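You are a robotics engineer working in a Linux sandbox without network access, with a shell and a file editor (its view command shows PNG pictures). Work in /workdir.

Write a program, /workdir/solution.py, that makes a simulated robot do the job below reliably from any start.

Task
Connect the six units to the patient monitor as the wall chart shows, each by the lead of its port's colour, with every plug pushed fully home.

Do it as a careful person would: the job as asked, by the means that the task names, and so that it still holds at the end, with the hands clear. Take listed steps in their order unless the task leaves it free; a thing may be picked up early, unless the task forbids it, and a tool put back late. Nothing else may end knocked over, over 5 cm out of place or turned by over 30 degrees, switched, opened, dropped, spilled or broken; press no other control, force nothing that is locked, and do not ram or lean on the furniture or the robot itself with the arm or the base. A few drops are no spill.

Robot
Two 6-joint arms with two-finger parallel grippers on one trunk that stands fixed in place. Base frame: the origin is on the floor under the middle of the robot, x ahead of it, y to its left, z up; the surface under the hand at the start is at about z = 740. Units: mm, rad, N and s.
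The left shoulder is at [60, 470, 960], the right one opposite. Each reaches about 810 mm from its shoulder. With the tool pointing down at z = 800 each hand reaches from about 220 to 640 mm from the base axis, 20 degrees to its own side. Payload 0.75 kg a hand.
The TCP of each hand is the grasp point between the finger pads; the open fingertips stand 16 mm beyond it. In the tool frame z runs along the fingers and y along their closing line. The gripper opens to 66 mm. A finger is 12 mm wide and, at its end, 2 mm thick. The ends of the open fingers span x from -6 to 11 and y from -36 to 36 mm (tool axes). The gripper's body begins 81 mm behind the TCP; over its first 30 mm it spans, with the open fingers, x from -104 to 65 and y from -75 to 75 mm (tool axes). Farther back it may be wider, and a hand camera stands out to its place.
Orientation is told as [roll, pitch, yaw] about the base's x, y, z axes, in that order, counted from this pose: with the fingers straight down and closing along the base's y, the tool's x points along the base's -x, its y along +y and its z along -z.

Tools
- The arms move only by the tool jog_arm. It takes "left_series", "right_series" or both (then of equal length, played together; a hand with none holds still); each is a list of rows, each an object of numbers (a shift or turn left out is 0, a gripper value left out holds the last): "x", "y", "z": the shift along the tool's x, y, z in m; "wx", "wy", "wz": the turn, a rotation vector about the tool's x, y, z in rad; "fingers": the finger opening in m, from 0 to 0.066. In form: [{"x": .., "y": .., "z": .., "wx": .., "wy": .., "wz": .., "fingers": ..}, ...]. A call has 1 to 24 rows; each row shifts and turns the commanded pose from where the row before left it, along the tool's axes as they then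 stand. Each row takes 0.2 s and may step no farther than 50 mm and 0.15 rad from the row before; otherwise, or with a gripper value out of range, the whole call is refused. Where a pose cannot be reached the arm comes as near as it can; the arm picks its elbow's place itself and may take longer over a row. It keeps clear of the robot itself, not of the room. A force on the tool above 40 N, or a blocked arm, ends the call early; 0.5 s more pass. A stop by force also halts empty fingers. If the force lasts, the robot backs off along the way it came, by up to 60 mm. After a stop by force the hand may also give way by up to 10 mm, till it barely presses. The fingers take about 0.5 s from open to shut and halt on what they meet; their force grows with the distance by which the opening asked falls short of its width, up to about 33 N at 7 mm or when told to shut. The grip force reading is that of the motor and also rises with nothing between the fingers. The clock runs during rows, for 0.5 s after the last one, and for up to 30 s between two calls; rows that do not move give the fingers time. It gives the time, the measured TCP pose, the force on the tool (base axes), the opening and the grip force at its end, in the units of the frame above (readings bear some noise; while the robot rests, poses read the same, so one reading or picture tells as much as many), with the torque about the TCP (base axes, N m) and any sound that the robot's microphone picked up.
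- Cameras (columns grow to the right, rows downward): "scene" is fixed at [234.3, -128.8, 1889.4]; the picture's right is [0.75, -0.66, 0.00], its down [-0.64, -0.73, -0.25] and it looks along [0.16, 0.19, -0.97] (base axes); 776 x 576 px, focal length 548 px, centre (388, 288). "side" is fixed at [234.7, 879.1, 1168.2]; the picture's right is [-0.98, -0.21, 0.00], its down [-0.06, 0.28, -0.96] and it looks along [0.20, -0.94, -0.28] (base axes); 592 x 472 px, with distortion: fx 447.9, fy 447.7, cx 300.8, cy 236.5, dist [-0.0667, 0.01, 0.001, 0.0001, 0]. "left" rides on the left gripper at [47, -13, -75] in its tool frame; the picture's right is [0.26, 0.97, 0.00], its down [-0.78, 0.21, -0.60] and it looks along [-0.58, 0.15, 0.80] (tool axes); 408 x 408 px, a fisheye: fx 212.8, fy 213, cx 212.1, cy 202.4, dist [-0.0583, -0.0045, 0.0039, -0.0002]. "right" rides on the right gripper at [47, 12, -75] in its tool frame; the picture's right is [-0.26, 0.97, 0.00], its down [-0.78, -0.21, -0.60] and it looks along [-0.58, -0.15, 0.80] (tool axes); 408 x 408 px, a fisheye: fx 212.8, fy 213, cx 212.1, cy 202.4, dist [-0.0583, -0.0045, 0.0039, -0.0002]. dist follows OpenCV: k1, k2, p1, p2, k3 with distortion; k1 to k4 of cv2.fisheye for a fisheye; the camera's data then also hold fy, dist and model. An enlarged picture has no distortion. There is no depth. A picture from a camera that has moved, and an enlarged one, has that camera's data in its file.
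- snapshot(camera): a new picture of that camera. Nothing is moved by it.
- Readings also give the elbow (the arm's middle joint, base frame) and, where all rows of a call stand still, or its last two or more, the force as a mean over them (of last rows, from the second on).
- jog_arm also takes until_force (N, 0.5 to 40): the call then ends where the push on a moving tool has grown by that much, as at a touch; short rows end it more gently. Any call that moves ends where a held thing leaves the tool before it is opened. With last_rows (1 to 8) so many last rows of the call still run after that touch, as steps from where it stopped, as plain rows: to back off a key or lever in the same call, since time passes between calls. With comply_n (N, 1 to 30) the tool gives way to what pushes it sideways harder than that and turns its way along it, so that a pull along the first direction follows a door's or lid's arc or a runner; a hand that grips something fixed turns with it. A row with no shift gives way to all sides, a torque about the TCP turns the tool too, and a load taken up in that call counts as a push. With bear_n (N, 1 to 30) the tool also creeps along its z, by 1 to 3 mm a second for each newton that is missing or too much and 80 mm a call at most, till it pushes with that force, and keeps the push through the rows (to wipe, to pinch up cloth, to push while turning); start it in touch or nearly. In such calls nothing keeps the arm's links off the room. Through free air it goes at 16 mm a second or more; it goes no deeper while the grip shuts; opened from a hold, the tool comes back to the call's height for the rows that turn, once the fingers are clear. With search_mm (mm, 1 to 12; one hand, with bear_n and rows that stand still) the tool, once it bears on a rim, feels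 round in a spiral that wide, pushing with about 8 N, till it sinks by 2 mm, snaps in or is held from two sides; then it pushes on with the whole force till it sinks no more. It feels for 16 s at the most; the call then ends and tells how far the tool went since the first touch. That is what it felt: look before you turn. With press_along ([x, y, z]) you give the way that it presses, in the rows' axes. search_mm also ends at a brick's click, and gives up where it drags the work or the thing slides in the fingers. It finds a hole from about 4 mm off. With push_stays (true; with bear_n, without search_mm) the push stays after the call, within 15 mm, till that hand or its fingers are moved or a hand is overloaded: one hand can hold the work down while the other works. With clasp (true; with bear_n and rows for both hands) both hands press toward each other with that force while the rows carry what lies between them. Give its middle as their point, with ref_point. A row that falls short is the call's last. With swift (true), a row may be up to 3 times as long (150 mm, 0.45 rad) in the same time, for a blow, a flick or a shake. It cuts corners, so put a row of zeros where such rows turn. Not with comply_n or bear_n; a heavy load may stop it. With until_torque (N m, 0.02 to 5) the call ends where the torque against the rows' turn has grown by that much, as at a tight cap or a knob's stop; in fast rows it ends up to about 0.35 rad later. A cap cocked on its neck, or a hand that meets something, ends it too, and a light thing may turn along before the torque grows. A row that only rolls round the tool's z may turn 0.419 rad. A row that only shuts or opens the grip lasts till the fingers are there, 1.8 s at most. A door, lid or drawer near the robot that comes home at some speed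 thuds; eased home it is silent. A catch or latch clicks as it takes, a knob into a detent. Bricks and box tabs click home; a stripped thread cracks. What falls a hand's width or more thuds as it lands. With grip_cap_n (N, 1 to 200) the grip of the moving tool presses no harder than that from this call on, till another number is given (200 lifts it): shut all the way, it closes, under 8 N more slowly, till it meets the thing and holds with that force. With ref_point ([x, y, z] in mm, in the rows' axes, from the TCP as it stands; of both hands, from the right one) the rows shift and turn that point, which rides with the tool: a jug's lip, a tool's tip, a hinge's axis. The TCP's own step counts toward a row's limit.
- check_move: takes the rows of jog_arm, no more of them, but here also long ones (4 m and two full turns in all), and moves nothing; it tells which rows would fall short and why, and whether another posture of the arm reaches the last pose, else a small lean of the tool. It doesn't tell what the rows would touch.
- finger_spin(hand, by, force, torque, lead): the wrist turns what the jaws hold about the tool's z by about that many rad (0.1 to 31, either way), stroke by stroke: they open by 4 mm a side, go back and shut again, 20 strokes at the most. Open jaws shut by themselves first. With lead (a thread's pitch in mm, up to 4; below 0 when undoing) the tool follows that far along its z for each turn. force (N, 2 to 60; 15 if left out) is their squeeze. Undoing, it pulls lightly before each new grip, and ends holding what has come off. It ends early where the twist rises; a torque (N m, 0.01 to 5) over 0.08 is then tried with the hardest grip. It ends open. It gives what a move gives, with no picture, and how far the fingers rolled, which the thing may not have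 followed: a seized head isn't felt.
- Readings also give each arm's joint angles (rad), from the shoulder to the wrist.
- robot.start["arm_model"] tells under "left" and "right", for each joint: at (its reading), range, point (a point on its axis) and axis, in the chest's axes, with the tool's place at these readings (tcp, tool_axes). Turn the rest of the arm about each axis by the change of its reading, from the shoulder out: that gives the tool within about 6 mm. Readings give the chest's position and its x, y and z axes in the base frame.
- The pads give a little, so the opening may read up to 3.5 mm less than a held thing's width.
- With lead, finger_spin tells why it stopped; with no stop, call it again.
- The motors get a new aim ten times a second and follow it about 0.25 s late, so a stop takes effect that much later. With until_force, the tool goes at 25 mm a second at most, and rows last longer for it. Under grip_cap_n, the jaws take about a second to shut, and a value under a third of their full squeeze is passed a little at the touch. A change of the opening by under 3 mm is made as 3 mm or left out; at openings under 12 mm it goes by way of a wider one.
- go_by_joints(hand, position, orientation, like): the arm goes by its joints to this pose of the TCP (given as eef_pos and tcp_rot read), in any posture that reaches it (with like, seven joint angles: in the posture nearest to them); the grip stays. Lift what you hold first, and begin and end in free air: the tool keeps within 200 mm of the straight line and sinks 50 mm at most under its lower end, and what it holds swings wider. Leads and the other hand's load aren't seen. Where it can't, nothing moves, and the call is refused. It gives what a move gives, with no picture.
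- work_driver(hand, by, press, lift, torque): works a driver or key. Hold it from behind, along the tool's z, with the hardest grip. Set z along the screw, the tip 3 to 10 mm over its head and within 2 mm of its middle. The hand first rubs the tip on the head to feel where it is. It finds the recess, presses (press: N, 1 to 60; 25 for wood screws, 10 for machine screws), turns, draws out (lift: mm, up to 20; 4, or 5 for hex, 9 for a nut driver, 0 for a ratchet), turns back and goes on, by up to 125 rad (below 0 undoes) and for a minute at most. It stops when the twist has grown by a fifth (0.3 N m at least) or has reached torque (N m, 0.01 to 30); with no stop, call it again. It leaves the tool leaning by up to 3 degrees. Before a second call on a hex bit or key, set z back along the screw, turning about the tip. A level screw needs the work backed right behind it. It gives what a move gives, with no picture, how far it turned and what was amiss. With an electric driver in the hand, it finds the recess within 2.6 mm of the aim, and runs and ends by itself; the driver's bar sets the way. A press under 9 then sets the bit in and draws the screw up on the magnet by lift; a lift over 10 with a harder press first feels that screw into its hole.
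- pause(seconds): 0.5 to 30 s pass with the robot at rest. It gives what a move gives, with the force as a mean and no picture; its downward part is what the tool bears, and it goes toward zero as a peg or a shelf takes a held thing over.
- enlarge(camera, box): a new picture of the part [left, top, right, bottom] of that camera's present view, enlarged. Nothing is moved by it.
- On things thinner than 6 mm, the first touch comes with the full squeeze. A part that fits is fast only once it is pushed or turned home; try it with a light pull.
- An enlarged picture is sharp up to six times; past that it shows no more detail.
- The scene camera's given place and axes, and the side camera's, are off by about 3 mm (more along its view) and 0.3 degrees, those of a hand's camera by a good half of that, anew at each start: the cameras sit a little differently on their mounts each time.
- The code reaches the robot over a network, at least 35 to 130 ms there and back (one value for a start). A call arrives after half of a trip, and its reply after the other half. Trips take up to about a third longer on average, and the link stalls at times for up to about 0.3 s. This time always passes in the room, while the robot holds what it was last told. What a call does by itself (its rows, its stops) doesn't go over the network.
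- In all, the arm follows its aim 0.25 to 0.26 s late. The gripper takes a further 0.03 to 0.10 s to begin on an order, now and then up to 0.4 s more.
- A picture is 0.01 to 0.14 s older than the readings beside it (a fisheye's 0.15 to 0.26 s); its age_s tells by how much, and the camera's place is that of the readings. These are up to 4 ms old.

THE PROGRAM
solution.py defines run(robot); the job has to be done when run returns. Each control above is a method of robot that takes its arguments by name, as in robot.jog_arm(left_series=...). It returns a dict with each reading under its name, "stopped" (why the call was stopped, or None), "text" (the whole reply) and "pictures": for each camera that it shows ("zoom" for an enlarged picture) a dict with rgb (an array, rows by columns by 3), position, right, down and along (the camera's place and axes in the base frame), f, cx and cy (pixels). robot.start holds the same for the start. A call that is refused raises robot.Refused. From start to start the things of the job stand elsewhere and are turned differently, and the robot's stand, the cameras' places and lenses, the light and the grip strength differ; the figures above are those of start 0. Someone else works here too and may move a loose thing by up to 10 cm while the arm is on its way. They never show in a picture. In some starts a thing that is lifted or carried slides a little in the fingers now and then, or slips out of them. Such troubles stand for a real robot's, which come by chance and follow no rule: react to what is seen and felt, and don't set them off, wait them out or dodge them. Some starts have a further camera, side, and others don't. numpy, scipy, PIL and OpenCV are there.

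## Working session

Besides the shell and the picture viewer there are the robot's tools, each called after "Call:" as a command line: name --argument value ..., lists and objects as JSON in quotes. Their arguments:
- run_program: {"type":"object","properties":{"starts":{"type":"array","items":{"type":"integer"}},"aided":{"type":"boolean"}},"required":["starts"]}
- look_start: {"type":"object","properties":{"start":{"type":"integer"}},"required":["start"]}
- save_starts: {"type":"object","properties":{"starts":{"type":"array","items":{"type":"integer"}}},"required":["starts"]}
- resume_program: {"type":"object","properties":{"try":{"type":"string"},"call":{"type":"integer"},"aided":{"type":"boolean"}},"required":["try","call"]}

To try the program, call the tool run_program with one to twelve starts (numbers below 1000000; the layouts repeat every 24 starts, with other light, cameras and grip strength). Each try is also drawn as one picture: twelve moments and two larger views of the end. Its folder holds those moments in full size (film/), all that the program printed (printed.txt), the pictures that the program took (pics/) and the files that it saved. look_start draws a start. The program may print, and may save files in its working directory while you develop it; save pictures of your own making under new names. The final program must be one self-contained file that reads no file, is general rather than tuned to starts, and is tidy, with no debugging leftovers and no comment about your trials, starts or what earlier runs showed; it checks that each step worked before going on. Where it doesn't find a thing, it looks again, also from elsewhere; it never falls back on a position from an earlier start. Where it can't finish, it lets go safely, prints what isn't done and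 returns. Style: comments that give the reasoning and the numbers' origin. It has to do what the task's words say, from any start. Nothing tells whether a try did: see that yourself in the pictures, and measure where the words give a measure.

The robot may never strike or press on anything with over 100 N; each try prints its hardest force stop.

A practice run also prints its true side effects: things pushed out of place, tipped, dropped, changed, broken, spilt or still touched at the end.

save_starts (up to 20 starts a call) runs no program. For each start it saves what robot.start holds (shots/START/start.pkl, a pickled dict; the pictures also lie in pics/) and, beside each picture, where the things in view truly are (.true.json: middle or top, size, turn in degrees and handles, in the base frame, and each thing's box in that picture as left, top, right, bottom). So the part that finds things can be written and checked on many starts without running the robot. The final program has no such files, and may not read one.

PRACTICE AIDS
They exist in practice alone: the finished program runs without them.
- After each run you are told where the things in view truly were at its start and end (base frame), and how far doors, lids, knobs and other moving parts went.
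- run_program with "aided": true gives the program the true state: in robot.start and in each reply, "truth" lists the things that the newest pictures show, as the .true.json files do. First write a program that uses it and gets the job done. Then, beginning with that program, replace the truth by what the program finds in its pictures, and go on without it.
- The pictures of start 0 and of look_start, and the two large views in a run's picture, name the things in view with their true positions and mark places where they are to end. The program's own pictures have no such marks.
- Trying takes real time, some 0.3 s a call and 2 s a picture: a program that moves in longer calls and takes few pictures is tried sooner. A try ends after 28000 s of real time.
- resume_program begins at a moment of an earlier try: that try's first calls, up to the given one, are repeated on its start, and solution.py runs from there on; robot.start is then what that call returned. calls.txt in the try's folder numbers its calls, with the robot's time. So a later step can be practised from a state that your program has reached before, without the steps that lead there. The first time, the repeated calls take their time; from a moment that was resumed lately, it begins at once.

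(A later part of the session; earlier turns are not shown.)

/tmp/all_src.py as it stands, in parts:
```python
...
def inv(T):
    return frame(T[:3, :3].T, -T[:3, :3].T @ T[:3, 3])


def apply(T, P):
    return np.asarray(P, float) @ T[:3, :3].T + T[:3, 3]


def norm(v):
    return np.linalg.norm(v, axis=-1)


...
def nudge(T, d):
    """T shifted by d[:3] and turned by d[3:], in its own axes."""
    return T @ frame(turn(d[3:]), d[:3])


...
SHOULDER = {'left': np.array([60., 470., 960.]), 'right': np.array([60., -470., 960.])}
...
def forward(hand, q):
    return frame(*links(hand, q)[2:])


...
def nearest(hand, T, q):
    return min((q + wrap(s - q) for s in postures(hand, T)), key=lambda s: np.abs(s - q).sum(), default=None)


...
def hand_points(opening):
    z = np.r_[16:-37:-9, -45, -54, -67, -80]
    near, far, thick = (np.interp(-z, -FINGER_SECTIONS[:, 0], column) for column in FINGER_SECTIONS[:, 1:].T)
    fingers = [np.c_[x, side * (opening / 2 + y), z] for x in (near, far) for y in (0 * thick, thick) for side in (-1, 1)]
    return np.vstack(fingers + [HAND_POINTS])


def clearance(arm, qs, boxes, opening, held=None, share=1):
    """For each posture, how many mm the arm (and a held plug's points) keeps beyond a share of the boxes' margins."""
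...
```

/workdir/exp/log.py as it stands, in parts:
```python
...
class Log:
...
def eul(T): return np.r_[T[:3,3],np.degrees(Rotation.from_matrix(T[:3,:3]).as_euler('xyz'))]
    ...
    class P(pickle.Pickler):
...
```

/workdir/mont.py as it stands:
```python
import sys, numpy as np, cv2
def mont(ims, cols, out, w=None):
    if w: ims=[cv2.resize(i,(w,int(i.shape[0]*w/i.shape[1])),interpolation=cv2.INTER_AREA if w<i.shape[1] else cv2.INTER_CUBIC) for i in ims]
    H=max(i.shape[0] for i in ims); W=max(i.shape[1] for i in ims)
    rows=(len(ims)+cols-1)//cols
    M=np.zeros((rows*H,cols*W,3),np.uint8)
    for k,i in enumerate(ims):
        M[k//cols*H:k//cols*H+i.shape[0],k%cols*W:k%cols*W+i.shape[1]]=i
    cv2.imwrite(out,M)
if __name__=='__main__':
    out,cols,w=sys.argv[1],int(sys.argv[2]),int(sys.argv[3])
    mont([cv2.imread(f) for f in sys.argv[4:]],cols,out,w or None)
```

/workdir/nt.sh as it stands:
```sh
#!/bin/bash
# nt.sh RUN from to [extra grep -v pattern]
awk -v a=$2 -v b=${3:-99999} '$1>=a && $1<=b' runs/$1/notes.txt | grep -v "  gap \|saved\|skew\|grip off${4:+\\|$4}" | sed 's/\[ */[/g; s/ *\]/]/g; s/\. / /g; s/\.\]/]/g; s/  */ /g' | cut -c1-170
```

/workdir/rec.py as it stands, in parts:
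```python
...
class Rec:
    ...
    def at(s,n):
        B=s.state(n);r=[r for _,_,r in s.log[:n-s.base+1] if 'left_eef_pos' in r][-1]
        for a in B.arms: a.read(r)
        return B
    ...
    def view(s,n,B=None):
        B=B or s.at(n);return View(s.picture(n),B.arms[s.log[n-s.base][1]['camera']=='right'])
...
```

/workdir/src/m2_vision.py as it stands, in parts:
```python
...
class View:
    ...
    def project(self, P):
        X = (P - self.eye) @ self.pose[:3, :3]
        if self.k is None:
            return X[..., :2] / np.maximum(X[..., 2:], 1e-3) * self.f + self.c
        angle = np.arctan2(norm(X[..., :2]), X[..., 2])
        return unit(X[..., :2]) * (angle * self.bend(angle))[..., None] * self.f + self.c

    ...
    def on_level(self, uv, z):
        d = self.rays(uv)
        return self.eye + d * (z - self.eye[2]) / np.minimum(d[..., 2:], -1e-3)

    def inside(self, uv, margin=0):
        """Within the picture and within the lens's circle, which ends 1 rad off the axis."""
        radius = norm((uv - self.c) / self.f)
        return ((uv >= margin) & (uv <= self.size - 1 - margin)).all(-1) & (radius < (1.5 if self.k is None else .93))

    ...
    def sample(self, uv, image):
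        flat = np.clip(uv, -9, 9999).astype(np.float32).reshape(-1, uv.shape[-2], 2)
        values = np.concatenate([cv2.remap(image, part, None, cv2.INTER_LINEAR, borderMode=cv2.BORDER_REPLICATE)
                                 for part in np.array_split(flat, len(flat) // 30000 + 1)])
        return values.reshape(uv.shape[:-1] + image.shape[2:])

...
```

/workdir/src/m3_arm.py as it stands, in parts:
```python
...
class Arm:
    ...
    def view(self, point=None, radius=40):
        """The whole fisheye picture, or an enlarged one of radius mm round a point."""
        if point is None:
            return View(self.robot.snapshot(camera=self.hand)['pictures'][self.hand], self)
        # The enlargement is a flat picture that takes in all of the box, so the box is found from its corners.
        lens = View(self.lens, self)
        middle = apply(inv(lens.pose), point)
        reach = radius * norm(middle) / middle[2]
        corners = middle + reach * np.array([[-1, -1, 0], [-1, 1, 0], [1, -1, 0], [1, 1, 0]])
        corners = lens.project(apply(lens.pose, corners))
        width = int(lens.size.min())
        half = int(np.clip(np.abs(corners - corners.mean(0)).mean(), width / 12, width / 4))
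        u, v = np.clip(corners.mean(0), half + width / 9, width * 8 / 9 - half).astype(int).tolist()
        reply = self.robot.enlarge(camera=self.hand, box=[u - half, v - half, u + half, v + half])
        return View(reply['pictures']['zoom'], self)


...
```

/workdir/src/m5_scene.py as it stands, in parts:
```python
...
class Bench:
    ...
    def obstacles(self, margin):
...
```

Call:
run_program --starts '[0,1,2,5,8,10]'

```text
start 0: the program ran to its end; ended at 1108 s after 708 calls; force stops 2, the hardest at 55 N; side effects: none; picture: runs/033_start0/film.png
truly, at the start (base frame, mm): red lead middle [367.0, 210.0, 743.0]; red plug middle [372.0, 341.0, 747.0], turned -7.0 degrees; red plug middle [417.0, 335.0, 747.0], turned -7.0 degrees; blue lead middle [457.0, 209.0, 744.0]; blue plug middle [462.0, 339.0, 747.0], turned -21.0 degrees; blue plug middle [505.0, 323.0, 747.0], turned -21.0 degrees; yellow lead middle [385.0, 20.0, 743.0]; yellow plug middle [348.0, 116.0, 747.0], turned 8.0 degrees; yellow plug middle [394.0, 123.0, 747.0], turned 8.0 degrees; orange lead middle [486.0, 119.0, 743.0]; orange plug middle [439.0, 27.0, 747.0], turned 166.0 degrees; orange plug middle [483.0, 16.0, 747.0], turned 166.0 degrees; green lead middle [263.0, -135.0, 743.0]; green plug middle [282.0, -263.0, 747.0], turned -161.0 degrees; green plug middle [325.0, -248.0, 747.0], turned -161.0 degrees; black lead middle [415.0, -226.0, 743.0]
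truly, at the end (base frame, mm): red lead middle [451.0, 267.0, 757.0]; red plug middle [589.0, 406.0, 780.0], turned -100.0 degrees; red plug middle [535.0, 91.0, 780.0], turned -100.0 degrees; blue lead middle [451.0, 199.0, 760.0]; blue plug middle [575.0, 321.0, 780.0], turned -98.0 degrees; blue plug middle [529.0, 55.0, 780.0], turned -101.0 degrees; yellow lead middle [465.0, 175.0, 762.0]; yellow plug middle [568.0, 220.0, 780.0], turned -99.0 degrees; yellow plug middle [552.0, 124.0, 780.0], turned -100.0 degrees; orange lead middle [348.0, 26.0, 746.0]; orange plug middle [431.0, -30.0, 747.0], turned -117.0 degrees; orange plug middle [430.0, -26.0, 761.0], turned -131.0 degrees; green lead middle [397.0, -93.0, 764.0]; green plug middle [480.0, -243.0, 780.0], turned -100.0 degrees; green plug middle [525.0, 19.0, 780.0], turned -99.0 degrees; black lead middle [378.0, -157.0, 760.0]
163 the left arm was stopped: stopped in row 14 (left hand): the force on the tool passed its limit at 55 N (the readings are from after the stop); the commanded pose is now the measured one
200 the orange plug is no longer where it was
230 the orange plug is no longer where it was
355 no free way for the blue plug
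517 the right arm was stopped: stopped (right hand): the force on the tool passed its limit at 40 N (the readings are from after the stop); the commanded pose is now the measured one
707 the orange plug is no longer where it was
home 10
calls 708 real 2259 s, in calls 2083 s

start 1: the program ran to its end; ended at 1065 s after 724 calls; force stops 1, the hardest at 40 N; side effects: none; picture: runs/033_start1/film.png
truly, at the start (base frame, mm): red lead middle [382.0, 382.0, 743.0]; red plug middle [395.0, 494.0, 747.0], turned 21.0 degrees; red plug middle [438.0, 510.0, 747.0], turned 21.0 degrees; blue lead middle [433.0, 214.0, 743.0]; blue plug middle [384.0, 332.0, 747.0], turned 12.0 degrees; blue plug middle [429.0, 342.0, 747.0], turned 12.0 degrees; yellow lead middle [314.0, 21.0, 743.0]; yellow plug middle [304.0, 120.0, 747.0], turned 0.0 degrees; yellow plug middle [350.0, 120.0, 747.0], turned 0.0 degrees; orange lead middle [366.0, 90.0, 746.0]; orange plug middle [342.0, -10.0, 747.0], turned 180.0 degrees; orange plug middle [388.0, -10.0, 747.0], turned 179.0 degrees; green lead middle [336.0, -294.0, 743.0]; green plug middle [298.0, -416.0, 747.0], turned 168.0 degrees; green plug middle [343.0, -425.0, 747.0], turned 168.0 degrees; black lead middle [373.0, -111.0, 743.0]
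truly, at the end (base frame, mm): red lead middle [411.0, 267.0, 762.0]; red plug middle [535.0, 414.0, 780.0], turned -97.0 degrees; red plug middle [492.0, 79.0, 780.0], turned -101.0 degrees; blue lead middle [417.0, 185.0, 765.0]; blue plug middle [517.0, 309.0, 780.0], turned -82.0 degrees; blue plug middle [488.0, 42.0, 780.0], turned -98.0 degrees; yellow lead middle [421.0, 154.0, 763.0]; yellow plug middle [519.0, 204.0, 780.0], turned -97.0 degrees; yellow plug middle [508.0, 112.0, 780.0], turned -97.0 degrees; orange lead middle [387.0, -92.0, 759.0]; orange plug middle [474.0, -158.0, 780.0], turned -97.0 degrees; orange plug middle [485.0, -67.0, 780.0], turned -97.0 degrees; green lead middle [364.0, -123.0, 763.0]; green plug middle [453.0, -249.0, 780.0], turned -98.0 degrees; green plug middle [486.0, 5.0, 780.0], turned -97.0 degrees; black lead middle [388.0, -197.0, 758.0]
528 the right arm cannot follow a line
578 the right arm was stopped: stopped (right hand): the force on the tool passed its limit at 40 N (the readings are from after the stop); the commanded pose is now the measured one
602 the black plug is not seen in the fingers
While freeing the hand: the black plug is not seen in the fingers
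While freeing the hand: the black plug is not seen in the fingers
While freeing the hand: the black plug is not seen in the fingers
691 no free way for the black plug
709 no free way for the black plug
723 the black plug lies out of reach
home 11
calls 724 real 2431 s, in calls 2298 s

start 2: the program ran to its end; ended at 993 s after 668 calls; force stops 0; side effects: none; picture: runs/033_start2/film.png
truly, at the start (base frame, mm): red lead middle [306.0, 110.0, 743.0]; red plug middle [221.0, 225.0, 747.0], turned 27.0 degrees; red plug middle [262.0, 246.0, 747.0], turned 27.0 degrees; blue lead middle [335.0, 248.0, 743.0]; blue plug middle [304.0, 372.0, 747.0], turned 4.0 degrees; blue plug middle [350.0, 375.0, 747.0], turned 4.0 degrees; yellow lead middle [370.0, -204.0, 746.0]; yellow plug middle [279.0, -154.0, 747.0], turned 47.0 degrees; yellow plug middle [326.0, -105.0, 747.0], turned 37.0 degrees; orange lead middle [427.0, 49.0, 743.0]; orange plug middle [383.0, -45.0, 747.0], turned 168.0 degrees; orange plug middle [428.0, -54.0, 747.0], turned 168.0 degrees; green lead middle [407.0, -306.0, 744.0]; green plug middle [343.0, -418.0, 747.0], turned 163.0 degrees; green plug middle [390.0, -437.0, 747.0], turned 165.0 degrees; black lead middle [389.0, -240.0, 745.0]
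truly, at the end (base frame, mm): red lead middle [147.0, 130.0, 692.0]; red plug middle [217.0, 230.0, 747.0], turned -42.0 degrees; red plug middle [230.0, 216.0, 748.0], turned -39.0 degrees; blue lead middle [367.0, 102.0, 761.0]; blue plug middle [451.0, 248.0, 780.0], turned -81.0 degrees; blue plug middle [491.0, -9.0, 780.0], turned -82.0 degrees; yellow lead middle [344.0, -9.0, 757.0]; yellow plug middle [186.0, -60.0, 729.0], turned 110.0 degrees; yellow plug middle [490.0, 63.0, 780.0], turned -81.0 degrees; orange lead middle [428.0, -174.0, 766.0]; orange plug middle [531.0, -210.0, 780.0], turned -85.0 degrees; orange plug middle [518.0, -115.0, 780.0], turned -81.0 degrees; green lead middle [366.0, -253.0, 744.0]; green plug middle [338.0, -373.0, 747.0], turned 175.0 degrees; green plug middle [370.0, -385.0, 747.0], turned -176.0 degrees; black lead middle [366.0, -132.0, 746.0]
391 no loose yellow plug was found
415 no loose yellow plug was found
441 no loose yellow plug was found
538 no free way for the blue plug
566 no free way for the blue plug
667 no loose red plug was found
home 5
calls 668 real 1966 s, in calls 1803 s

start 5: the program ran to its end; ended at 872 s after 595 calls; force stops 2, the hardest at 43 N; side effects: pm heart is still touched; picture: runs/033_start5/film.png
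truly, at the start (base frame, mm): red lead middle [289.0, 230.0, 743.0]; red plug middle [362.0, 353.0, 747.0], turned -40.0 degrees; red plug middle [397.0, 323.0, 747.0], turned -40.0 degrees; blue lead middle [425.0, 260.0, 743.0]; blue plug middle [458.0, 384.0, 747.0], turned -25.0 degrees; blue plug middle [499.0, 365.0, 747.0], turned -25.0 degrees; yellow lead middle [278.0, 4.0, 743.0]; yellow plug middle [297.0, 106.0, 747.0], turned -23.0 degrees; yellow plug middle [339.0, 88.0, 747.0], turned -23.0 degrees; orange lead middle [408.0, 88.0, 743.0]; orange plug middle [388.0, -13.0, 747.0], turned -178.0 degrees; orange plug middle [434.0, -11.0, 747.0], turned -178.0 degrees; green lead middle [343.0, -333.0, 745.0]; green plug middle [284.0, -446.0, 747.0], turned 160.0 degrees; green plug middle [327.0, -462.0, 747.0], turned 160.0 degrees; black lead middle [248.0, -208.0, 743.0]
truly, at the end (base frame, mm): red lead middle [434.0, 250.0, 761.0]; red plug middle [568.0, 408.0, 780.0], turned -95.0 degrees; red plug middle [504.0, 59.0, 780.0], turned -101.0 degrees; blue lead middle [425.0, 180.0, 761.0]; blue plug middle [550.0, 300.0, 781.0], turned -100.0 degrees; blue plug middle [497.0, 23.0, 780.0], turned -101.0 degrees; yellow lead middle [435.0, 158.0, 763.0]; yellow plug middle [539.0, 189.0, 780.0], turned -101.0 degrees; yellow plug middle [521.0, 92.0, 780.0], turned -101.0 degrees; orange lead middle [319.0, -75.0, 747.0]; orange plug middle [390.0, -136.0, 747.0], turned -118.0 degrees; orange plug middle [387.0, -149.0, 760.0], turned -133.0 degrees; green lead middle [403.0, -99.0, 754.0]; green plug middle [352.0, -220.0, 750.0], turned 158.0 degrees; green plug middle [400.0, -219.0, 747.0], turned 162.0 degrees; black lead middle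 [343.0, -178.0, 760.0]
254 the orange plug is no longer where it was
266 the orange plug is no longer where it was
278 the orange plug is no longer where it was
530 the right arm was stopped: stopped (right hand): the force on the tool passed its limit at 40 N (the readings are from after the stop); the commanded pose is now the measured one
583 the fingers cannot get down beside the green plug
594 the right arm was stopped: stopped in row 4 (right hand): the force on the tool passed its limit at 43 N (the readings are from after the stop); the commanded pose is now the measured one
home 8
calls 595 real 1678 s, in calls 1551 s

start 8: the program ran to its end; ended at 702 s after 398 calls; force stops 0; side effects: pm blue lead a is still touched; picture: runs/033_start8/film.png
truly, at the start (base frame, mm): red lead middle [319.0, 350.0, 743.0]; red plug middle [263.0, 481.0, 747.0], turned 14.0 degrees; red plug middle [308.0, 492.0, 747.0], turned 14.0 degrees; blue lead middle [436.0, 211.0, 743.0]; blue plug middle [372.0, 321.0, 747.0], turned 20.0 degrees; blue plug middle [415.0, 337.0, 747.0], turned 20.0 degrees; yellow lead middle [377.0, -96.0, 743.0]; yellow plug middle [299.0, -28.0, 747.0], turned 36.0 degrees; yellow plug middle [336.0, -1.0, 747.0], turned 36.0 degrees; orange lead middle [476.0, 124.0, 745.0]; orange plug middle [419.0, 41.0, 747.0], turned 152.0 degrees; orange plug middle [459.0, 20.0, 747.0], turned 152.0 degrees; green lead middle [327.0, -215.0, 743.0]; green plug middle [324.0, -345.0, 747.0], turned -171.0 degrees; green plug middle [370.0, -337.0, 747.0], turned -171.0 degrees; black lead middle [511.0, -160.0, 787.0]
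truly, at the end (base frame, mm): red lead middle [318.0, 350.0, 743.0]; red plug middle [263.0, 481.0, 747.0], turned 14.0 degrees; red plug middle [308.0, 492.0, 747.0], turned 14.0 degrees; blue lead middle [416.0, 285.0, 765.0]; blue plug middle [384.0, 376.0, 793.0], turned -168.0 degrees; blue plug middle [316.0, 364.0, 749.0], turned -166.0 degrees; yellow lead middle [401.0, 192.0, 768.0]; yellow plug middle [494.0, 253.0, 780.0], turned -84.0 degrees; yellow plug middle [503.0, 150.0, 780.0], turned -84.0 degrees; orange lead middle [472.0, 117.0, 759.0]; orange plug middle [410.0, 116.0, 748.0], turned 94.0 degrees; orange plug middle [384.0, 29.0, 747.0], turned 145.0 degrees; green lead middle [325.0, -215.0, 743.0]; green plug middle [324.0, -345.0, 747.0], turned -171.0 degrees; green plug middle [370.0, -337.0, 747.0], turned -171.0 degrees; black lead middle [511.0, -160.0, 787.0]
115 the right arm cannot follow a line
160 the orange plug is no longer where it was
193 the right arm cannot follow a line
287 no loose yellow plug was found
372 the blue plug is not seen in the fingers
While freeing the hand: the blue plug is not seen in the fingers
While freeing the hand: the blue plug is not seen in the fingers
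While freeing the hand: the blue plug is not seen in the fingers
397 the left arm cannot follow a line
home 2
calls 398 real 1366 s, in calls 1203 s

start 10: the program ran to its end; ended at 1066 s after 676 calls; force stops 1, the hardest at 40 N; side effects: pm call is still touched; pm orange lead is still touched; picture: runs/033_start10/film.png
truly, at the start (base frame, mm): red lead middle [370.0, 69.0, 744.0]; red plug middle [347.0, 187.0, 747.0], turned -17.0 degrees; red plug middle [392.0, 227.0, 747.0], turned -1.0 degrees; blue lead middle [408.0, 46.0, 744.0]; blue plug middle [430.0, 170.0, 747.0], turned -18.0 degrees; blue plug middle [472.0, 158.0, 747.0], turned -20.0 degrees; yellow lead middle [269.0, -229.0, 743.0]; yellow plug middle [287.0, -127.0, 747.0], turned -23.0 degrees; yellow plug middle [329.0, -145.0, 747.0], turned -22.0 degrees; orange lead middle [455.0, -120.0, 743.0]; orange plug middle [384.0, -195.0, 747.0], turned 150.0 degrees; orange plug middle [424.0, -218.0, 747.0], turned 150.0 degrees; green lead middle [326.0, -481.0, 745.0]; green plug middle [298.0, -596.0, 747.0], turned 178.0 degrees; green plug middle [344.0, -598.0, 747.0], turned 178.0 degrees; black lead middle [350.0, -284.0, 743.0]
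truly, at the end (base frame, mm): red lead middle [406.0, 22.0, 745.0]; red plug middle [331.0, 118.0, 747.0], turned 10.0 degrees; red plug middle [376.0, 143.0, 752.0], turned -33.0 degrees; blue lead middle [431.0, 20.0, 759.0]; blue plug middle [558.0, 142.0, 780.0], turned -100.0 degrees; blue plug middle [505.0, -121.0, 780.0], turned -102.0 degrees; yellow lead middle [439.0, 7.0, 773.0]; yellow plug middle [550.0, 47.0, 780.0], turned -101.0 degrees; yellow plug middle [520.0, -50.0, 780.0], turned -101.0 degrees; orange lead middle [393.0, -246.0, 760.0]; orange plug middle [494.0, -229.0, 780.0], turned 49.0 degrees; orange plug middle [469.0, -317.0, 777.0], turned -17.0 degrees; green lead middle [326.0, -481.0, 745.0]; green plug middle [298.0, -596.0, 747.0], turned 178.0 degrees; green plug middle [344.0, -598.0, 747.0], turned 178.0 degrees; black lead middle [326.0, -263.0, 744.0]
192 no free way for the orange plug
207 no free way for the orange plug
335 the yellow plug lies out of reach
587 the fingers cannot get down beside the red plug
645 the fingers cannot get down beside the black plug
675 the right arm was stopped: stopped (right hand): the force on the tool passed its limit at 40 N (the readings are from after the stop); the commanded pose is now the measured one
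home 6
calls 676 real 2194 s, in calls 2076 s
```

```bash
cd /workdir; ./nt.sh 033_start0 155 245 'push\|port\|near'; ./nt.sh 033_start0 345 360 'push\|port\|near\|fit';  ./nt.sh 033_start0 512 522; echo; ./nt.sh 033_start5 168 256 'push\|port\|near\|standoff\|shut'
```

```text
157 harm {'yel>ora': 1.7, 'red>yel': 3.6, 'red>blu': 2.0, 'blu>yel': 2.0, 'gre>ora': 1.8}
157 ORDER ('orange', 'yellow', 'blue', 'red', 'black', 'green')
160 fit orange 138 0.95 [438, 38, 746, -2, -1, -104]
160 fit orange 115 0.99 [483, 27, 746, -1, -1, -104]
160 ROUND orange monitor [483 27 746 -1 -1 -104] left [30 0 12 2] [-0.68 0.83 1.19 -0.59 0.79 1.54] [385 -79 747 0 0 -39]
163 TROUBLE the left arm was stopped: stopped in row 14 (left hand): the force on the tool passed its limit at 55 N (the readings are from after the stop); the commanded 
167 fit orange 148 0.99 [438, 38, 745, -2, -1, -104]
167 fit orange 118 1.00 [482, 27, 747, -2, 0, -104]
167 ROUND orange monitor [482 27 747 -2 -0 -104] right [30 1 12 2] [0.84 0.9 1.05 0.16 0.66 -0.63] [417 -84 747 0 0 -39]
171 standoff 88 0.92 [0.4 0.2 -0.5 1.9 0.5 0.4] [482 26 746 -0 0 -104]
176 shut 17.0 of 19.8
179 in hand 75 0.65 [-0.3 -0.5 1.5 12.3 -2.5 -0.6] 16.7
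187 fit orange 70 0.89 [414, -72, 745, 13, -15, -53]
187 fit orange 40 0.48 [412, -6, 743, 75, -2, 94]
187 fit orange 50 0.62 [375, -11, 745, 76, 23, 114]
188 fit orange 53 0.54 [393, 43, 743, 78, 3, 117]
189 fit orange 43 0.46 [381, 58, 737, -75, 22, 4]
189 fit orange 30 0.29 [361, 48, 746, 1, -1, 73]
190 fit orange 19 0.28 [391, -53, 746, 1, 0, -61]
190 fit orange 34 0.42 [407, -58, 759, -30, 10, -68]
190 fit orange 53 0.53 [392, 39, 753, 79, 4, 116]
193 fit orange 28 0.46 [358, 32, 744, 83, -20, 101]
193 fit orange 46 0.71 [391, 38, 751, 77, 25, 107]
194 fit orange 44 0.32 [381, 44, 763, 46, 24, 128]
194 fit orange 22 0.15 [410, 26, 747, -1, -1, 86]
197 ROUND orange monitor [414 -72 745 13 -15 -53] right [20 0 0 2] [1.08 0.83 1.23 -0.69 1.23 2.31] [382 -97 747 0 0 -39]
200 standoff 60 0.57 [0.8 0.3 -1.6 -7.4 1.2 2.7] [415 -73 744 5 -15 -50]
200 TROUBLE the orange plug is no longer where it was
204 fit orange 78 0.55 [420, -79, 762, 45, 14, -72]
204 fit orange 47 0.34 [394, -54, 748, 72, -19, 141]
204 fit orange 26 0.28 [382, -27, 756, 72, 9, 118]
205 fit orange 78 0.55 [419, -79, 763, 44, 15, -71]
205 fit orange 50 0.36 [394, -53, 748, 72, -19, 140]
205 fit orange 44 0.37 [368, -9, 756, 86, 0, 115]
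208 fit orange 80 0.57 [420, -80, 762, 45, 15, -71]
208 fit orange 26 0.29 [401, -65, 755, 78, -21, 136]
208 fit orange 26 0.27 [377, -17, 740, 83, 10, 115]
209 fit orange 82 0.58 [420, -80, 762, 45, 16, -71]
209 fit orange 27 0.30 [400, -65, 755, 78, -21, 136]
209 fit orange 59 0.64 [393, 41, 744, 76, 24, 109]
210 fit orange 62 0.54 [411, -71, 754, 75, -16, -55]
210 fit orange 40 0.31 [402, -55, 768, 57, -23, 147]
210 fit orange 46 0.33 [388, 51, 742, -42, 21, -25]
213 fit orange 68 0.52 [416, -69, 739, -16, 10, -48]
213 fit orange 53 0.64 [368, -14, 765, 68, 4, 112]
213 fit orange 23 0.18 [378, -36, 746, 0, 0, 144]
214 fit orange 59 0.45 [416, -69, 738, -15, 13, -48]
214 fit orange 47 0.48 [394, 40, 746, 73, -6, 119]
214 fit orange 35 0.27 [382, -57, 765, 93, 0, 130]
218 fit orange 71 0.72 [424, -91, 746, 0, -2, -78]
218 fit orange 77 0.55 [411, -62, 760, 2, 4, 129]
218 fit orange 47 0.78 [373, -6, 741, 97, -20, 114]
219 fit orange 72 0.73 [424, -92, 746, 0, -1, -78]
219 fit orange 78 0.57 [411, -61, 761, -1, -2, 128]
219 fit orange 29 0.62 [360, 29, 742, 91, -20, 104]
227 ROUND orange monitor [424 -92 746 -0 -1 -78] right [20 0 0 2] [0.91 0.97 0.88 -0.28 1.55 2.31] [416 -90 747 0 0 -39]
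230 standoff 59 0.60 [-11 -1.7 14.8 -1.5 8.9 -1.2] [420 -81 760 -2 8 -79]
230 TROUBLE the orange plug is no longer where it was
235 fit yellow 103 0.98 [393, 116, 740, -3, -1, 100]
235 fit yellow 108 0.97 [343, 106, 743, 0, 0, 93]
235 ROUND yellow monitor [393 116 740 -3 -1 100] left [20 0 0 2] [-0.91 0.85 1.11 0.22 1.49 -2.72] [443 77 747 0 0 21]
237 standoff 98 0.95 [1.1 0.8 6.4 2.6 -1.4 -0.6] [391 116 746 -1 -3 100]
241 shut 16.7 of 18.0
244 in hand 106 0.93 [0.3 0 0.3 -0 -2.1 -0] 16.7
345 WAY blue monitor [500 326 746 2 0 70] left [45 0 0 1] [-0.62 0.75 1.48 0.77 1.29 -2.19] 
347 standoff 96 0.99 [0.8 0.6 1.1 -2.2 -1.5 -0.3] [500 327 747 -0 -1 69]
352 shut 16.7 of 18.0
355 in hand 105 0.93 [0.4 0.1 -3.7 -0.5 -11.2 0.3] 16.7
355 TROUBLE no free way for the blue plug
358 in hand 113 1.00 [-0.2 0 0.1 0.1 0.1 0.1] 16.7
512 fit black 115 0.88 [362, -299, 747, -2, 1, -93]
512 fit black 101 0.86 [385, -284, 747, 1, -2, 76]
512 WAY black monitor [385 -284 747 1 -2 76] right [45 0 0 1] [0.14 0.36 2.32 1.48 0.76 -2.48] 
514 standoff 68 0.72 [-0 0.5 -0.9 -0.8 1.6 -0] [385 -284 746 0 -1 76]
516 near 64 0.79 [0.1 -0.1 0.4 -0 0.7 -0.2] [384.7 -283.5 746.2 0 0.2 75.7]
517 TROUBLE the right arm was stopped: stopped (right hand): the force on the tool passed its limit at 40 N (the readings are from after the stop); the commanded pose is 

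169 fit yellow 117 0.99 [341, 82, 746, 1, 0, 67]
169 fit yellow 71 0.91 [299, 100, 746, -1, -1, 67]
170 fit red 143 1.00 [366, 356, 747, 0, 0, 50]
172 fit black 55 0.40 [223, -107, 749, -21, -25, 155]
172 fit black 49 0.51 [269, -192, 742, 65, -18, -70]
172 fit black 53 0.68 [248, -139, 738, -60, -20, 101]
173 fit orange 111 0.96 [394, -2, 746, -1, 1, -88]
173 fit orange 73 0.90 [439, 1, 748, -3, 2, -88]
177 fit black 91 0.89 [329, -329, 746, 2, -1, -68]
177 fit black 57 0.61 [310, -266, 755, 87, 10, -69]
177 fit black 51 0.38 [263, -275, 745, 102, -20, 107]
178 fit black 64 0.45 [311, -268, 754, 87, 11, -69]
178 fit black 19 0.26 [290, -241, 735, 93, 9, 119]
179 fit black 43 0.52 [308, -264, 763, 76, -10, -64]
179 fit black 29 0.28 [296, -231, 746, 5, -1, 102]
180 fit black 50 0.58 [313, -279, 744, 80, -19, -59]
180 fit black 37 0.35 [299, -237, 746, 3, 0, 99]
181 fit black 42 0.51 [311, -274, 745, 79, -11, -63]
181 fit black 41 0.49 [290, -242, 735, -80, 20, 120]
181 fit black 49 0.52 [264, -296, 746, 76, 9, -70]
184 fit green 88 0.88 [289, -444, 745, 7, 11, -106]
184 fit green 130 0.92 [332, -459, 747, -3, 2, -110]
185 fit black 85 0.96 [285, -346, 748, 0, 0, -67]
185 harm {'yel>ora': 0.6, 'red>yel': 0.6, 'red>blu': 2.0, 'gre>bla': 2.1, 'gre>ora': 2.0, 'bla>ora': 0.1}
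185 ORDER ('orange', 'yellow', 'blue', 'red', 'black', 'green')
188 fit orange 117 1.00 [395, -1, 746, -3, -1, -89]
188 fit orange 105 0.90 [440, 0, 747, -1, -1, -89]
188 ROUND orange monitor [440 0 747 -1 -1 -89] left [20 0 0 2] [-0.81 0.89 1.02 -0.31 0.99 0.89] [399 -52 747 0 0 -11]
200 in hand 105 0.93 [-0.8 0.8 0.8 0.2 0.7 -1] 16.8
207 fit orange 143 0.97 [368, -75, 746, -1, 0, -65]
207 fit orange 139 0.97 [416, -59, 747, -2, 2, -47]
207 ROUND orange monitor [416 -59 747 -2 2 -47] right [20 0 0 2] [0.96 0.92 0.95 -0.31 1.39 1.85] [380 -144 747 0 0 -41]
218 in hand 108 0.96 [0 -1 0.4 0.5 0.7 -0.2] 16.8
225 fit orange 86 0.80 [387, -129, 749, -1, -5, -26]
225 fit orange 38 0.63 [340, -100, 736, 88, 19, 144]
226 fit orange 87 0.82 [387, -129, 749, -1, -6, -26]
226 fit orange 30 0.42 [350, -98, 765, 76, -1, 121]
229 fit orange 76 0.58 [387, -129, 749, 72, -18, -27]
229 fit orange 48 0.33 [349, -98, 765, 75, -3, 120]
230 fit orange 90 0.61 [383, -127, 759, -73, -22, -25]
230 fit orange 48 0.48 [349, -98, 765, 75, -2, 120]
233 fit orange 90 0.62 [388, -129, 747, 0, 0, -26]
233 fit orange 64 0.65 [344, -101, 736, 67, 23, 145]
234 fit orange 80 0.62 [391, -139, 748, -3, -1, -40]
234 fit orange 62 0.55 [343, -103, 745, 70, 12, 148]
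234 fit orange 50 0.66 [312, -40, 748, 73, 23, 130]
238 fit orange 87 0.69 [387, -142, 759, 1, 0, -40]
238 fit orange 82 0.59 [388, -128, 748, 0, 1, -25]
238 fit orange 52 0.36 [336, -92, 744, 80, -11, -70]
239 fit orange 86 0.69 [388, -145, 756, 4, -2, -39]
239 fit orange 81 0.58 [388, -128, 748, 0, 0, -25]
239 fit orange 52 0.37 [336, -99, 735, 80, 0, -72]
240 fit orange 86 0.67 [388, -145, 756, 1, -2, -39]
240 fit orange 88 0.63 [388, -128, 748, -7, 3, -26]
240 fit orange 52 0.37 [336, -99, 735, 80, 0, -72]
241 fit orange 51 0.65 [364, -122, 748, -67, -17, 126]
241 fit orange 57 0.43 [336, -99, 735, 80, 10, -73]
241 fit orange 51 0.39 [291, -49, 762, -76, -20, 124]
242 fit orange 63 0.47 [389, -126, 747, 35, -19, 143]
242 fit orange 53 0.60 [364, -122, 746, 71, 10, -49]
242 fit orange 29 0.33 [329, -92, 746, -64, 18, 148]
250 WAY orange monitor [387 -129 749 -1 -6 -26] right [45 0 0 1] [1.15 0.7 1.65 -1.02 1.14 2.23] 
254 TROUBLE the orange plug is no longer where it was
```

```bash
cd /workdir && cat > sv.py <<'E'
"""sv.py cols width RUN:[calls] ...: surveys as plans centred on given y (call or (call,y))"""
from rec import *
def plan_of(R,n,yc,w,half=250):
    v=R.view(n)
    if yc is None: yc=v.on_level(v.c[None],745)[0,1]
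    y,x=np.meshgrid(np.arange(yc+half,yc-half,-1.),np.arange(580,170,-1.));uv=v.project(np.stack([x,y,745+0*x],-1))
    im=(255*np.clip(v.sample(uv,v.rgb)[:,:,::-1]*v.inside(uv)[...,None]/235,0,1)**.8).astype(np.uint8)
    im=cv2.resize(im,(w,w*410//(2*half)),interpolation=cv2.INTER_AREA);cv2.putText(im,'%s %d y=%d'%(R.dir[-7:],n,yc),(4,14),0,.45,(0,255,255),1);return im
ims=[]
for a in sys.argv[3:]:
    run,cs=a.split(':');R=Rec(run);have=[i+R.base for i,(n,k,r) in enumerate(R.log) if n=='snapshot' and k['camera'] in SHOULDER]
    for c in eval(cs):
        c,y=c if isinstance(c,tuple) else (c,None)
        ims.append(plan_of(R,max(h for h in have if h<=c),y,int(sys.argv[2])))
mont(ims,int(sys.argv[1]),'v/a.png')
E
OMP_NUM_THREADS=1 python3 sv.py 4 380 "033_start0:[159,175,198,228]" "033_start5:[172,190,210,235]"
```

```text
(no output)
```

View /workdir/v/a.png

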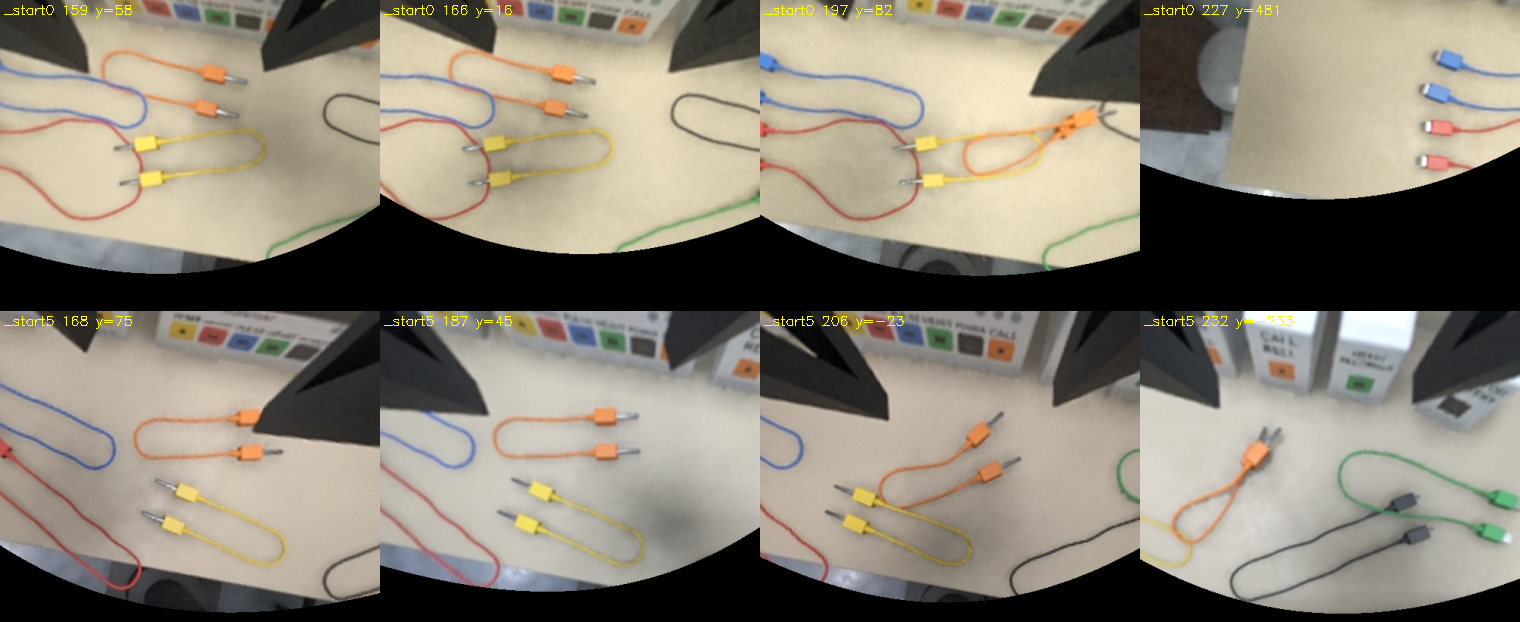

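```bash
cd /workdir; export OMP_NUM_THREADS=1; cat > t20.py <<'E'
from rec import *
R=Rec('033_start0')
for n in range(160,166):
    B=R.at(n);k=R.log[n][1];print(n,R.log[n][0],[(a,len(b)) for a,b in k.items() if 'series' in a],[ (A.q,eul(A.pose).round()) for A in B.arms][0],B.arms[1].q)
B=R.at(163);A=B.arms[0];print(R.log[163][2]['text'][:900]);print(eul(B.devices['monitor']))
print([clearance(A,A.q,[b],36) for b in B.obstacles(0)])
E
python3 t20.py; ./nt.sh 033_start1 520 730 'fit\|push\|port\|near\|standoff'
```

```text
160 enlarge [] (array([-0.  , -0.45,  1.75, -0.  ,  1.5 ,  0.  ]), array([ 339.,  469., 1147., -180.,   19.,  180.])) [0.9  0.76 0.68 0.19 1.49 0.78]
161 jog_arm [('right_series', 19)] (array([-0.  , -0.45,  1.75, -0.  ,  1.5 ,  0.  ]), array([ 339.,  469., 1147., -180.,   19.,  180.])) [ 0.   -0.45  1.75  0.    1.5   0.  ]
162 jog_arm [('left_series', 16)] (array([-0.62,  0.24,  1.38, -0.32,  1.54,  0.88]), array([ 367.,  171., 1034., -167.,   13.,   96.])) [ 0.   -0.45  1.75 -0.    1.5   0.  ]
163 jog_arm [('left_series', 15)] (array([-0.7 ,  0.81,  1.19, -0.58,  0.84,  1.47]), array([465.,  20., 830., 170.,  31.,  72.])) [ 0.   -0.45  1.76 -0.    1.5   0.  ]
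164 go_by_joints [] (array([-0.7 ,  0.81,  1.19, -0.58,  0.84,  1.45]), array([464.,  19., 831., 171.,  31.,  73.])) [ 0.   -0.45  1.76 -0.    1.5   0.  ]
165 jog_arm [('left_series', 22)] (array([-0.88,  0.54,  1.05, -0.07,  1.37, -0.69]), array([ 393.,   44.,  982., -171.,    5.,  170.])) [ 0.   -0.45  1.76 -0.    1.5   0.  ]
time: 270.7
left_eef_pos: [467.1, 14.4, 829.8]
left_tcp_rot: [0.232, -0.521, -1.957]
left_ft_force: [-4.0, 2.0, 4.9]
left_mean force: [-26.08, 19.7, 10.37]
left_ft_torque: [-0.45, -1.63, 1.31]
left_grip_width: 28.9
left_gripper_force: 0.1
left_joint angles: [0.716, 0.812, 0.0, 1.19, 0.562, 0.806, -1.506]
left_elbow: [255.1, 300.2, 1123.1]
right_eef_pos: [337.6, -466.4, 1147.4]
right_tcp_rot: [0.086, -0.328, -0.147]
right_ft_force: [1.4, 0.5, 3.1]
right_mean force: [5.34, -0.24, 4.75]
right_ft_torque: [0.04, 0.17, 0.05]
right_grip_width: 65.9
right_gripper_force: 0.0
right_joint angles: [-0.019, -0.452, 0.0, 1.752, 0.044, 1.506, 0.117]
right_elbow: [-17.0, -468.8, 1256.1]
left joints allow a turn about the tool's z of: [1.396, -4.538]
chest position: [-0.5, 0.2, 960.0]
chest axes: [[1.0, 0.0, 0.0005], [0.0, 1.0, -0.0003], [-0.0005, 0.0003, 1.0]]
stops so far: 1, the hardest at 55 N
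stoppe
[537.83  38.73 779.57   0.     0.    -9.17]
[array([30.]), array([30.]), array([12.75]), array([30.]), array([30.]), array([30.]), array([30.]), array([30.]), array([30.]), array([30.])]
525 shut 17.0 of 20.6
528 in hand 89 0.78 [0.9 -0.4 2.3 22.6 -1.4 0.1] 16.8
528 TROUBLE the right arm cannot follow a line
536 ROUND black monitor [379 -218 747 -3 -1 -96] right [20 0 0 2] [0.76 0.6 1.58 -0.2 1.28 2.53] [312 -180 746 0 0 -67]
543 shut 18.4 of 18.0
546 in hand 101 0.89 [-0.4 1.2 0.7 0.2 1.9 -0.1] 18.4
553 WAY black monitor [315 -178 748 -3 3 -67] right [45 0 0 1] [1.11 0.7 1.56 -0.51 1.47 2.46] 
559 shut 17.2 of 18.0
562 in hand 91 0.83 [-0.7 0.5 0.6 0.9 -0.5 0.2] 17.2
578 TROUBLE the right arm was stopped: stopped (right hand): the force on the tool passed its limit at 40 N (the readings are from after the stop); the commanded pose is 
584 CHECK black monitor 88 0.77 [-3.1 1.1 -0 0.6 -0.1 -1.7]
586 CHECK black monitor 84 0.74 [-3.1 1 -0 0.4 -0.1 -1.8]
591 WAY black black [389 -160 754 36 28 -95] right [45 0 -36 1] [0.83 0.67 1.41 -0.18 1.31 2.57] 
598 shut 21.4 of 21.2
602 in hand 50 0.52 [11.3 -3.3 -3.7 37.1 7.1 -4] 21.4
602 TROUBLE the black plug is not seen in the fingers
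605 in hand 70 0.47 [6.5 -3.7 -5 -12 -17.9 14.6] 21.4
608 in hand 73 0.49 [6.5 -3.9 -5 -11.8 -17.8 15.4] 21.4
611 in hand 69 0.47 [3.2 -2.8 -4.1 -1.6 -20.1 17.1] 21.4
615 WAY green monitor [416 -346 747 -1 0 -43] right [45 0 0 1] [0.73 0.42 2.15 -1.12 0.89 2.35] 
621 shut 16.8 of 18.0
625 in hand 98 0.89 [0.4 0.2 0.3 0.1 -0.8 0.4] 16.8
640 HOME green monitor [14.4 0.1 -0.1]
648 WAY green green [326 -300 747 -4 1 -67] right [45 0 0 1] [0.94 0.5 1.99 -0.64 1.25 2.48] 
655 shut 16.8 of 18.0
658 in hand 107 0.96 [0.5 0.4 0.3 0.4 -0.5 -0.4] 16.8
676 HOME green green [22.5 -1.8 -0.1]
684 WAY black black [261 -382 751 88 1 -98] right [45 0 -90 1] [0.79 0.38 2.22 -0.43 1.25 2.76] 
690 shut 12.9 of 14.0
691 TROUBLE no free way for the black plug
700 WAY black black [301 -400 750 89 3 -83] right [45 0 -90 1] [0.73 0.33 2.28 -0.64 1.11 2.64] 
706 shut 12.9 of 14.0
709 in hand 75 0.74 [2.9 -0.7 0.2 0.6 0.7 3.8] 12.9
709 TROUBLE no free way for the black plug
723 TROUBLE the black plug lies out of reach
```

```bash
cd /workdir && export OMP_NUM_THREADS=1; cat > t20.py <<'E'
from rec import *
R=Rec('033_start0')
print(R.log[163][2]['text'][890:])
B=R.at(162);A=B.arms[0];T=forward('left',A.readings);q=A.readings;M=B.devices['monitor']
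for r in R.log[163][1]['left_series']:
    T=nudge(T,np.array([r[k]*1e3 for k in 'xyz']+[r[k] for k in ('wx','wy','wz')]));q=nearest('left',T,q)
    H=hand_points(29);P=apply(inv(M)@forward('left',q+A.offsets),H);d=norm(np.maximum(np.abs(P-[56,0,66])-[56,121,106],0));i=d.argmin()
    print(q+A.offsets,d[i].round(),H[i],P[i].round(),r.get('fingers'))
E
python3 t20.py; ls runs/033_start0/film | head -20; grep -n "^16[0-4] " runs/033_start0/calls.txt
```

```text
5 N
stopped in row 14 (left hand): the force on the tool passed its limit at 55 N (the readings are from after the stop); the commanded pose is now the measured one
[-0.66  0.28  1.36 -0.34  1.55  0.94] 172.0 [ 25.  58. -62.] [-131.  130.  283.] 0.02877318331845087
[-0.7   0.32  1.34 -0.36  1.55  1.  ] 165.0 [ 25.  58. -62.] [-133.  105.  270.] 0.02877318331845087
[-0.74  0.37  1.31 -0.39  1.55  1.05] 161.0 [ 25.  58. -62.] [-137.   79.  257.] 0.02877318331845087
[-0.78  0.41  1.29 -0.41  1.55  1.11] 160.0 [ 25.  58. -62.] [-143.   54.  244.] 0.02877318331845087
[-0.82  0.45  1.27 -0.43  1.56  1.16] 161.0 [ 25.  58. -62.] [-150.   29.  231.] 0.02877318331845087
[-0.86  0.5   1.24 -0.45  1.56  1.22] 164.0 [ 25.  58. -81.] [-152.    9.  234.] 0.02877318331845087
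[-0.83  0.55  1.24 -0.47  1.43  1.27] 132.0 [ 25.  58. -81.] [-126.    6.  211.] 0.02877318331845087
[-0.8   0.61  1.23 -0.5   1.3   1.33] 101.0 [  25.   58. -100.] [-95.  13. 206.] 0.02877318331845087
[-0.77  0.66  1.23 -0.52  1.17  1.38] 72.0 [  25.   58. -100.] [-71.  18. 184.] 0.02877318331845087
[-0.74  0.72  1.22 -0.54  1.04  1.44] 48.0 [  25.   58. -100.] [-48.  27. 162.] 0.02877318331845087
[-0.71  0.77  1.22 -0.57  0.91  1.49] 25.0 [ 25.  58. -62.] [-25.  19. 108.] 0.02877318331845087
[-0.68  0.83  1.21 -0.59  0.78  1.54] 1.0 [ 25.  58. -62.] [-1. 33. 88.] 0.02877318331845087
[-0.68  0.83  1.21 -0.59  0.78  1.54] 1.0 [ 25.  58. -62.] [-1. 33. 88.] 0.02877318331845087
[-0.68  0.83  1.21 -0.59  0.78  1.54] 1.0 [ 25.  58. -62.] [-1. 33. 88.] 0.02877318331845087
[-0.68  0.83  1.21 -0.59  0.78  1.54] 1.0 [ 25.  58. -62.] [-1. 33. 88.] 0.02877318331845087
00_0s.png
01_46s.png
02_88s.png
03_131s.png
04_183s.png
05_258s.png
06_399s.png
07_550s.png
08_715s.png
09_846s.png
10_988s.png
11_1108s.png
160:160 258.2 s enlarge
161:161 263.4 s jog_arm
162:162 267.3 s jog_arm
163:163 270.7 s jog_arm
164:164 271.5 s go_by_joints
```

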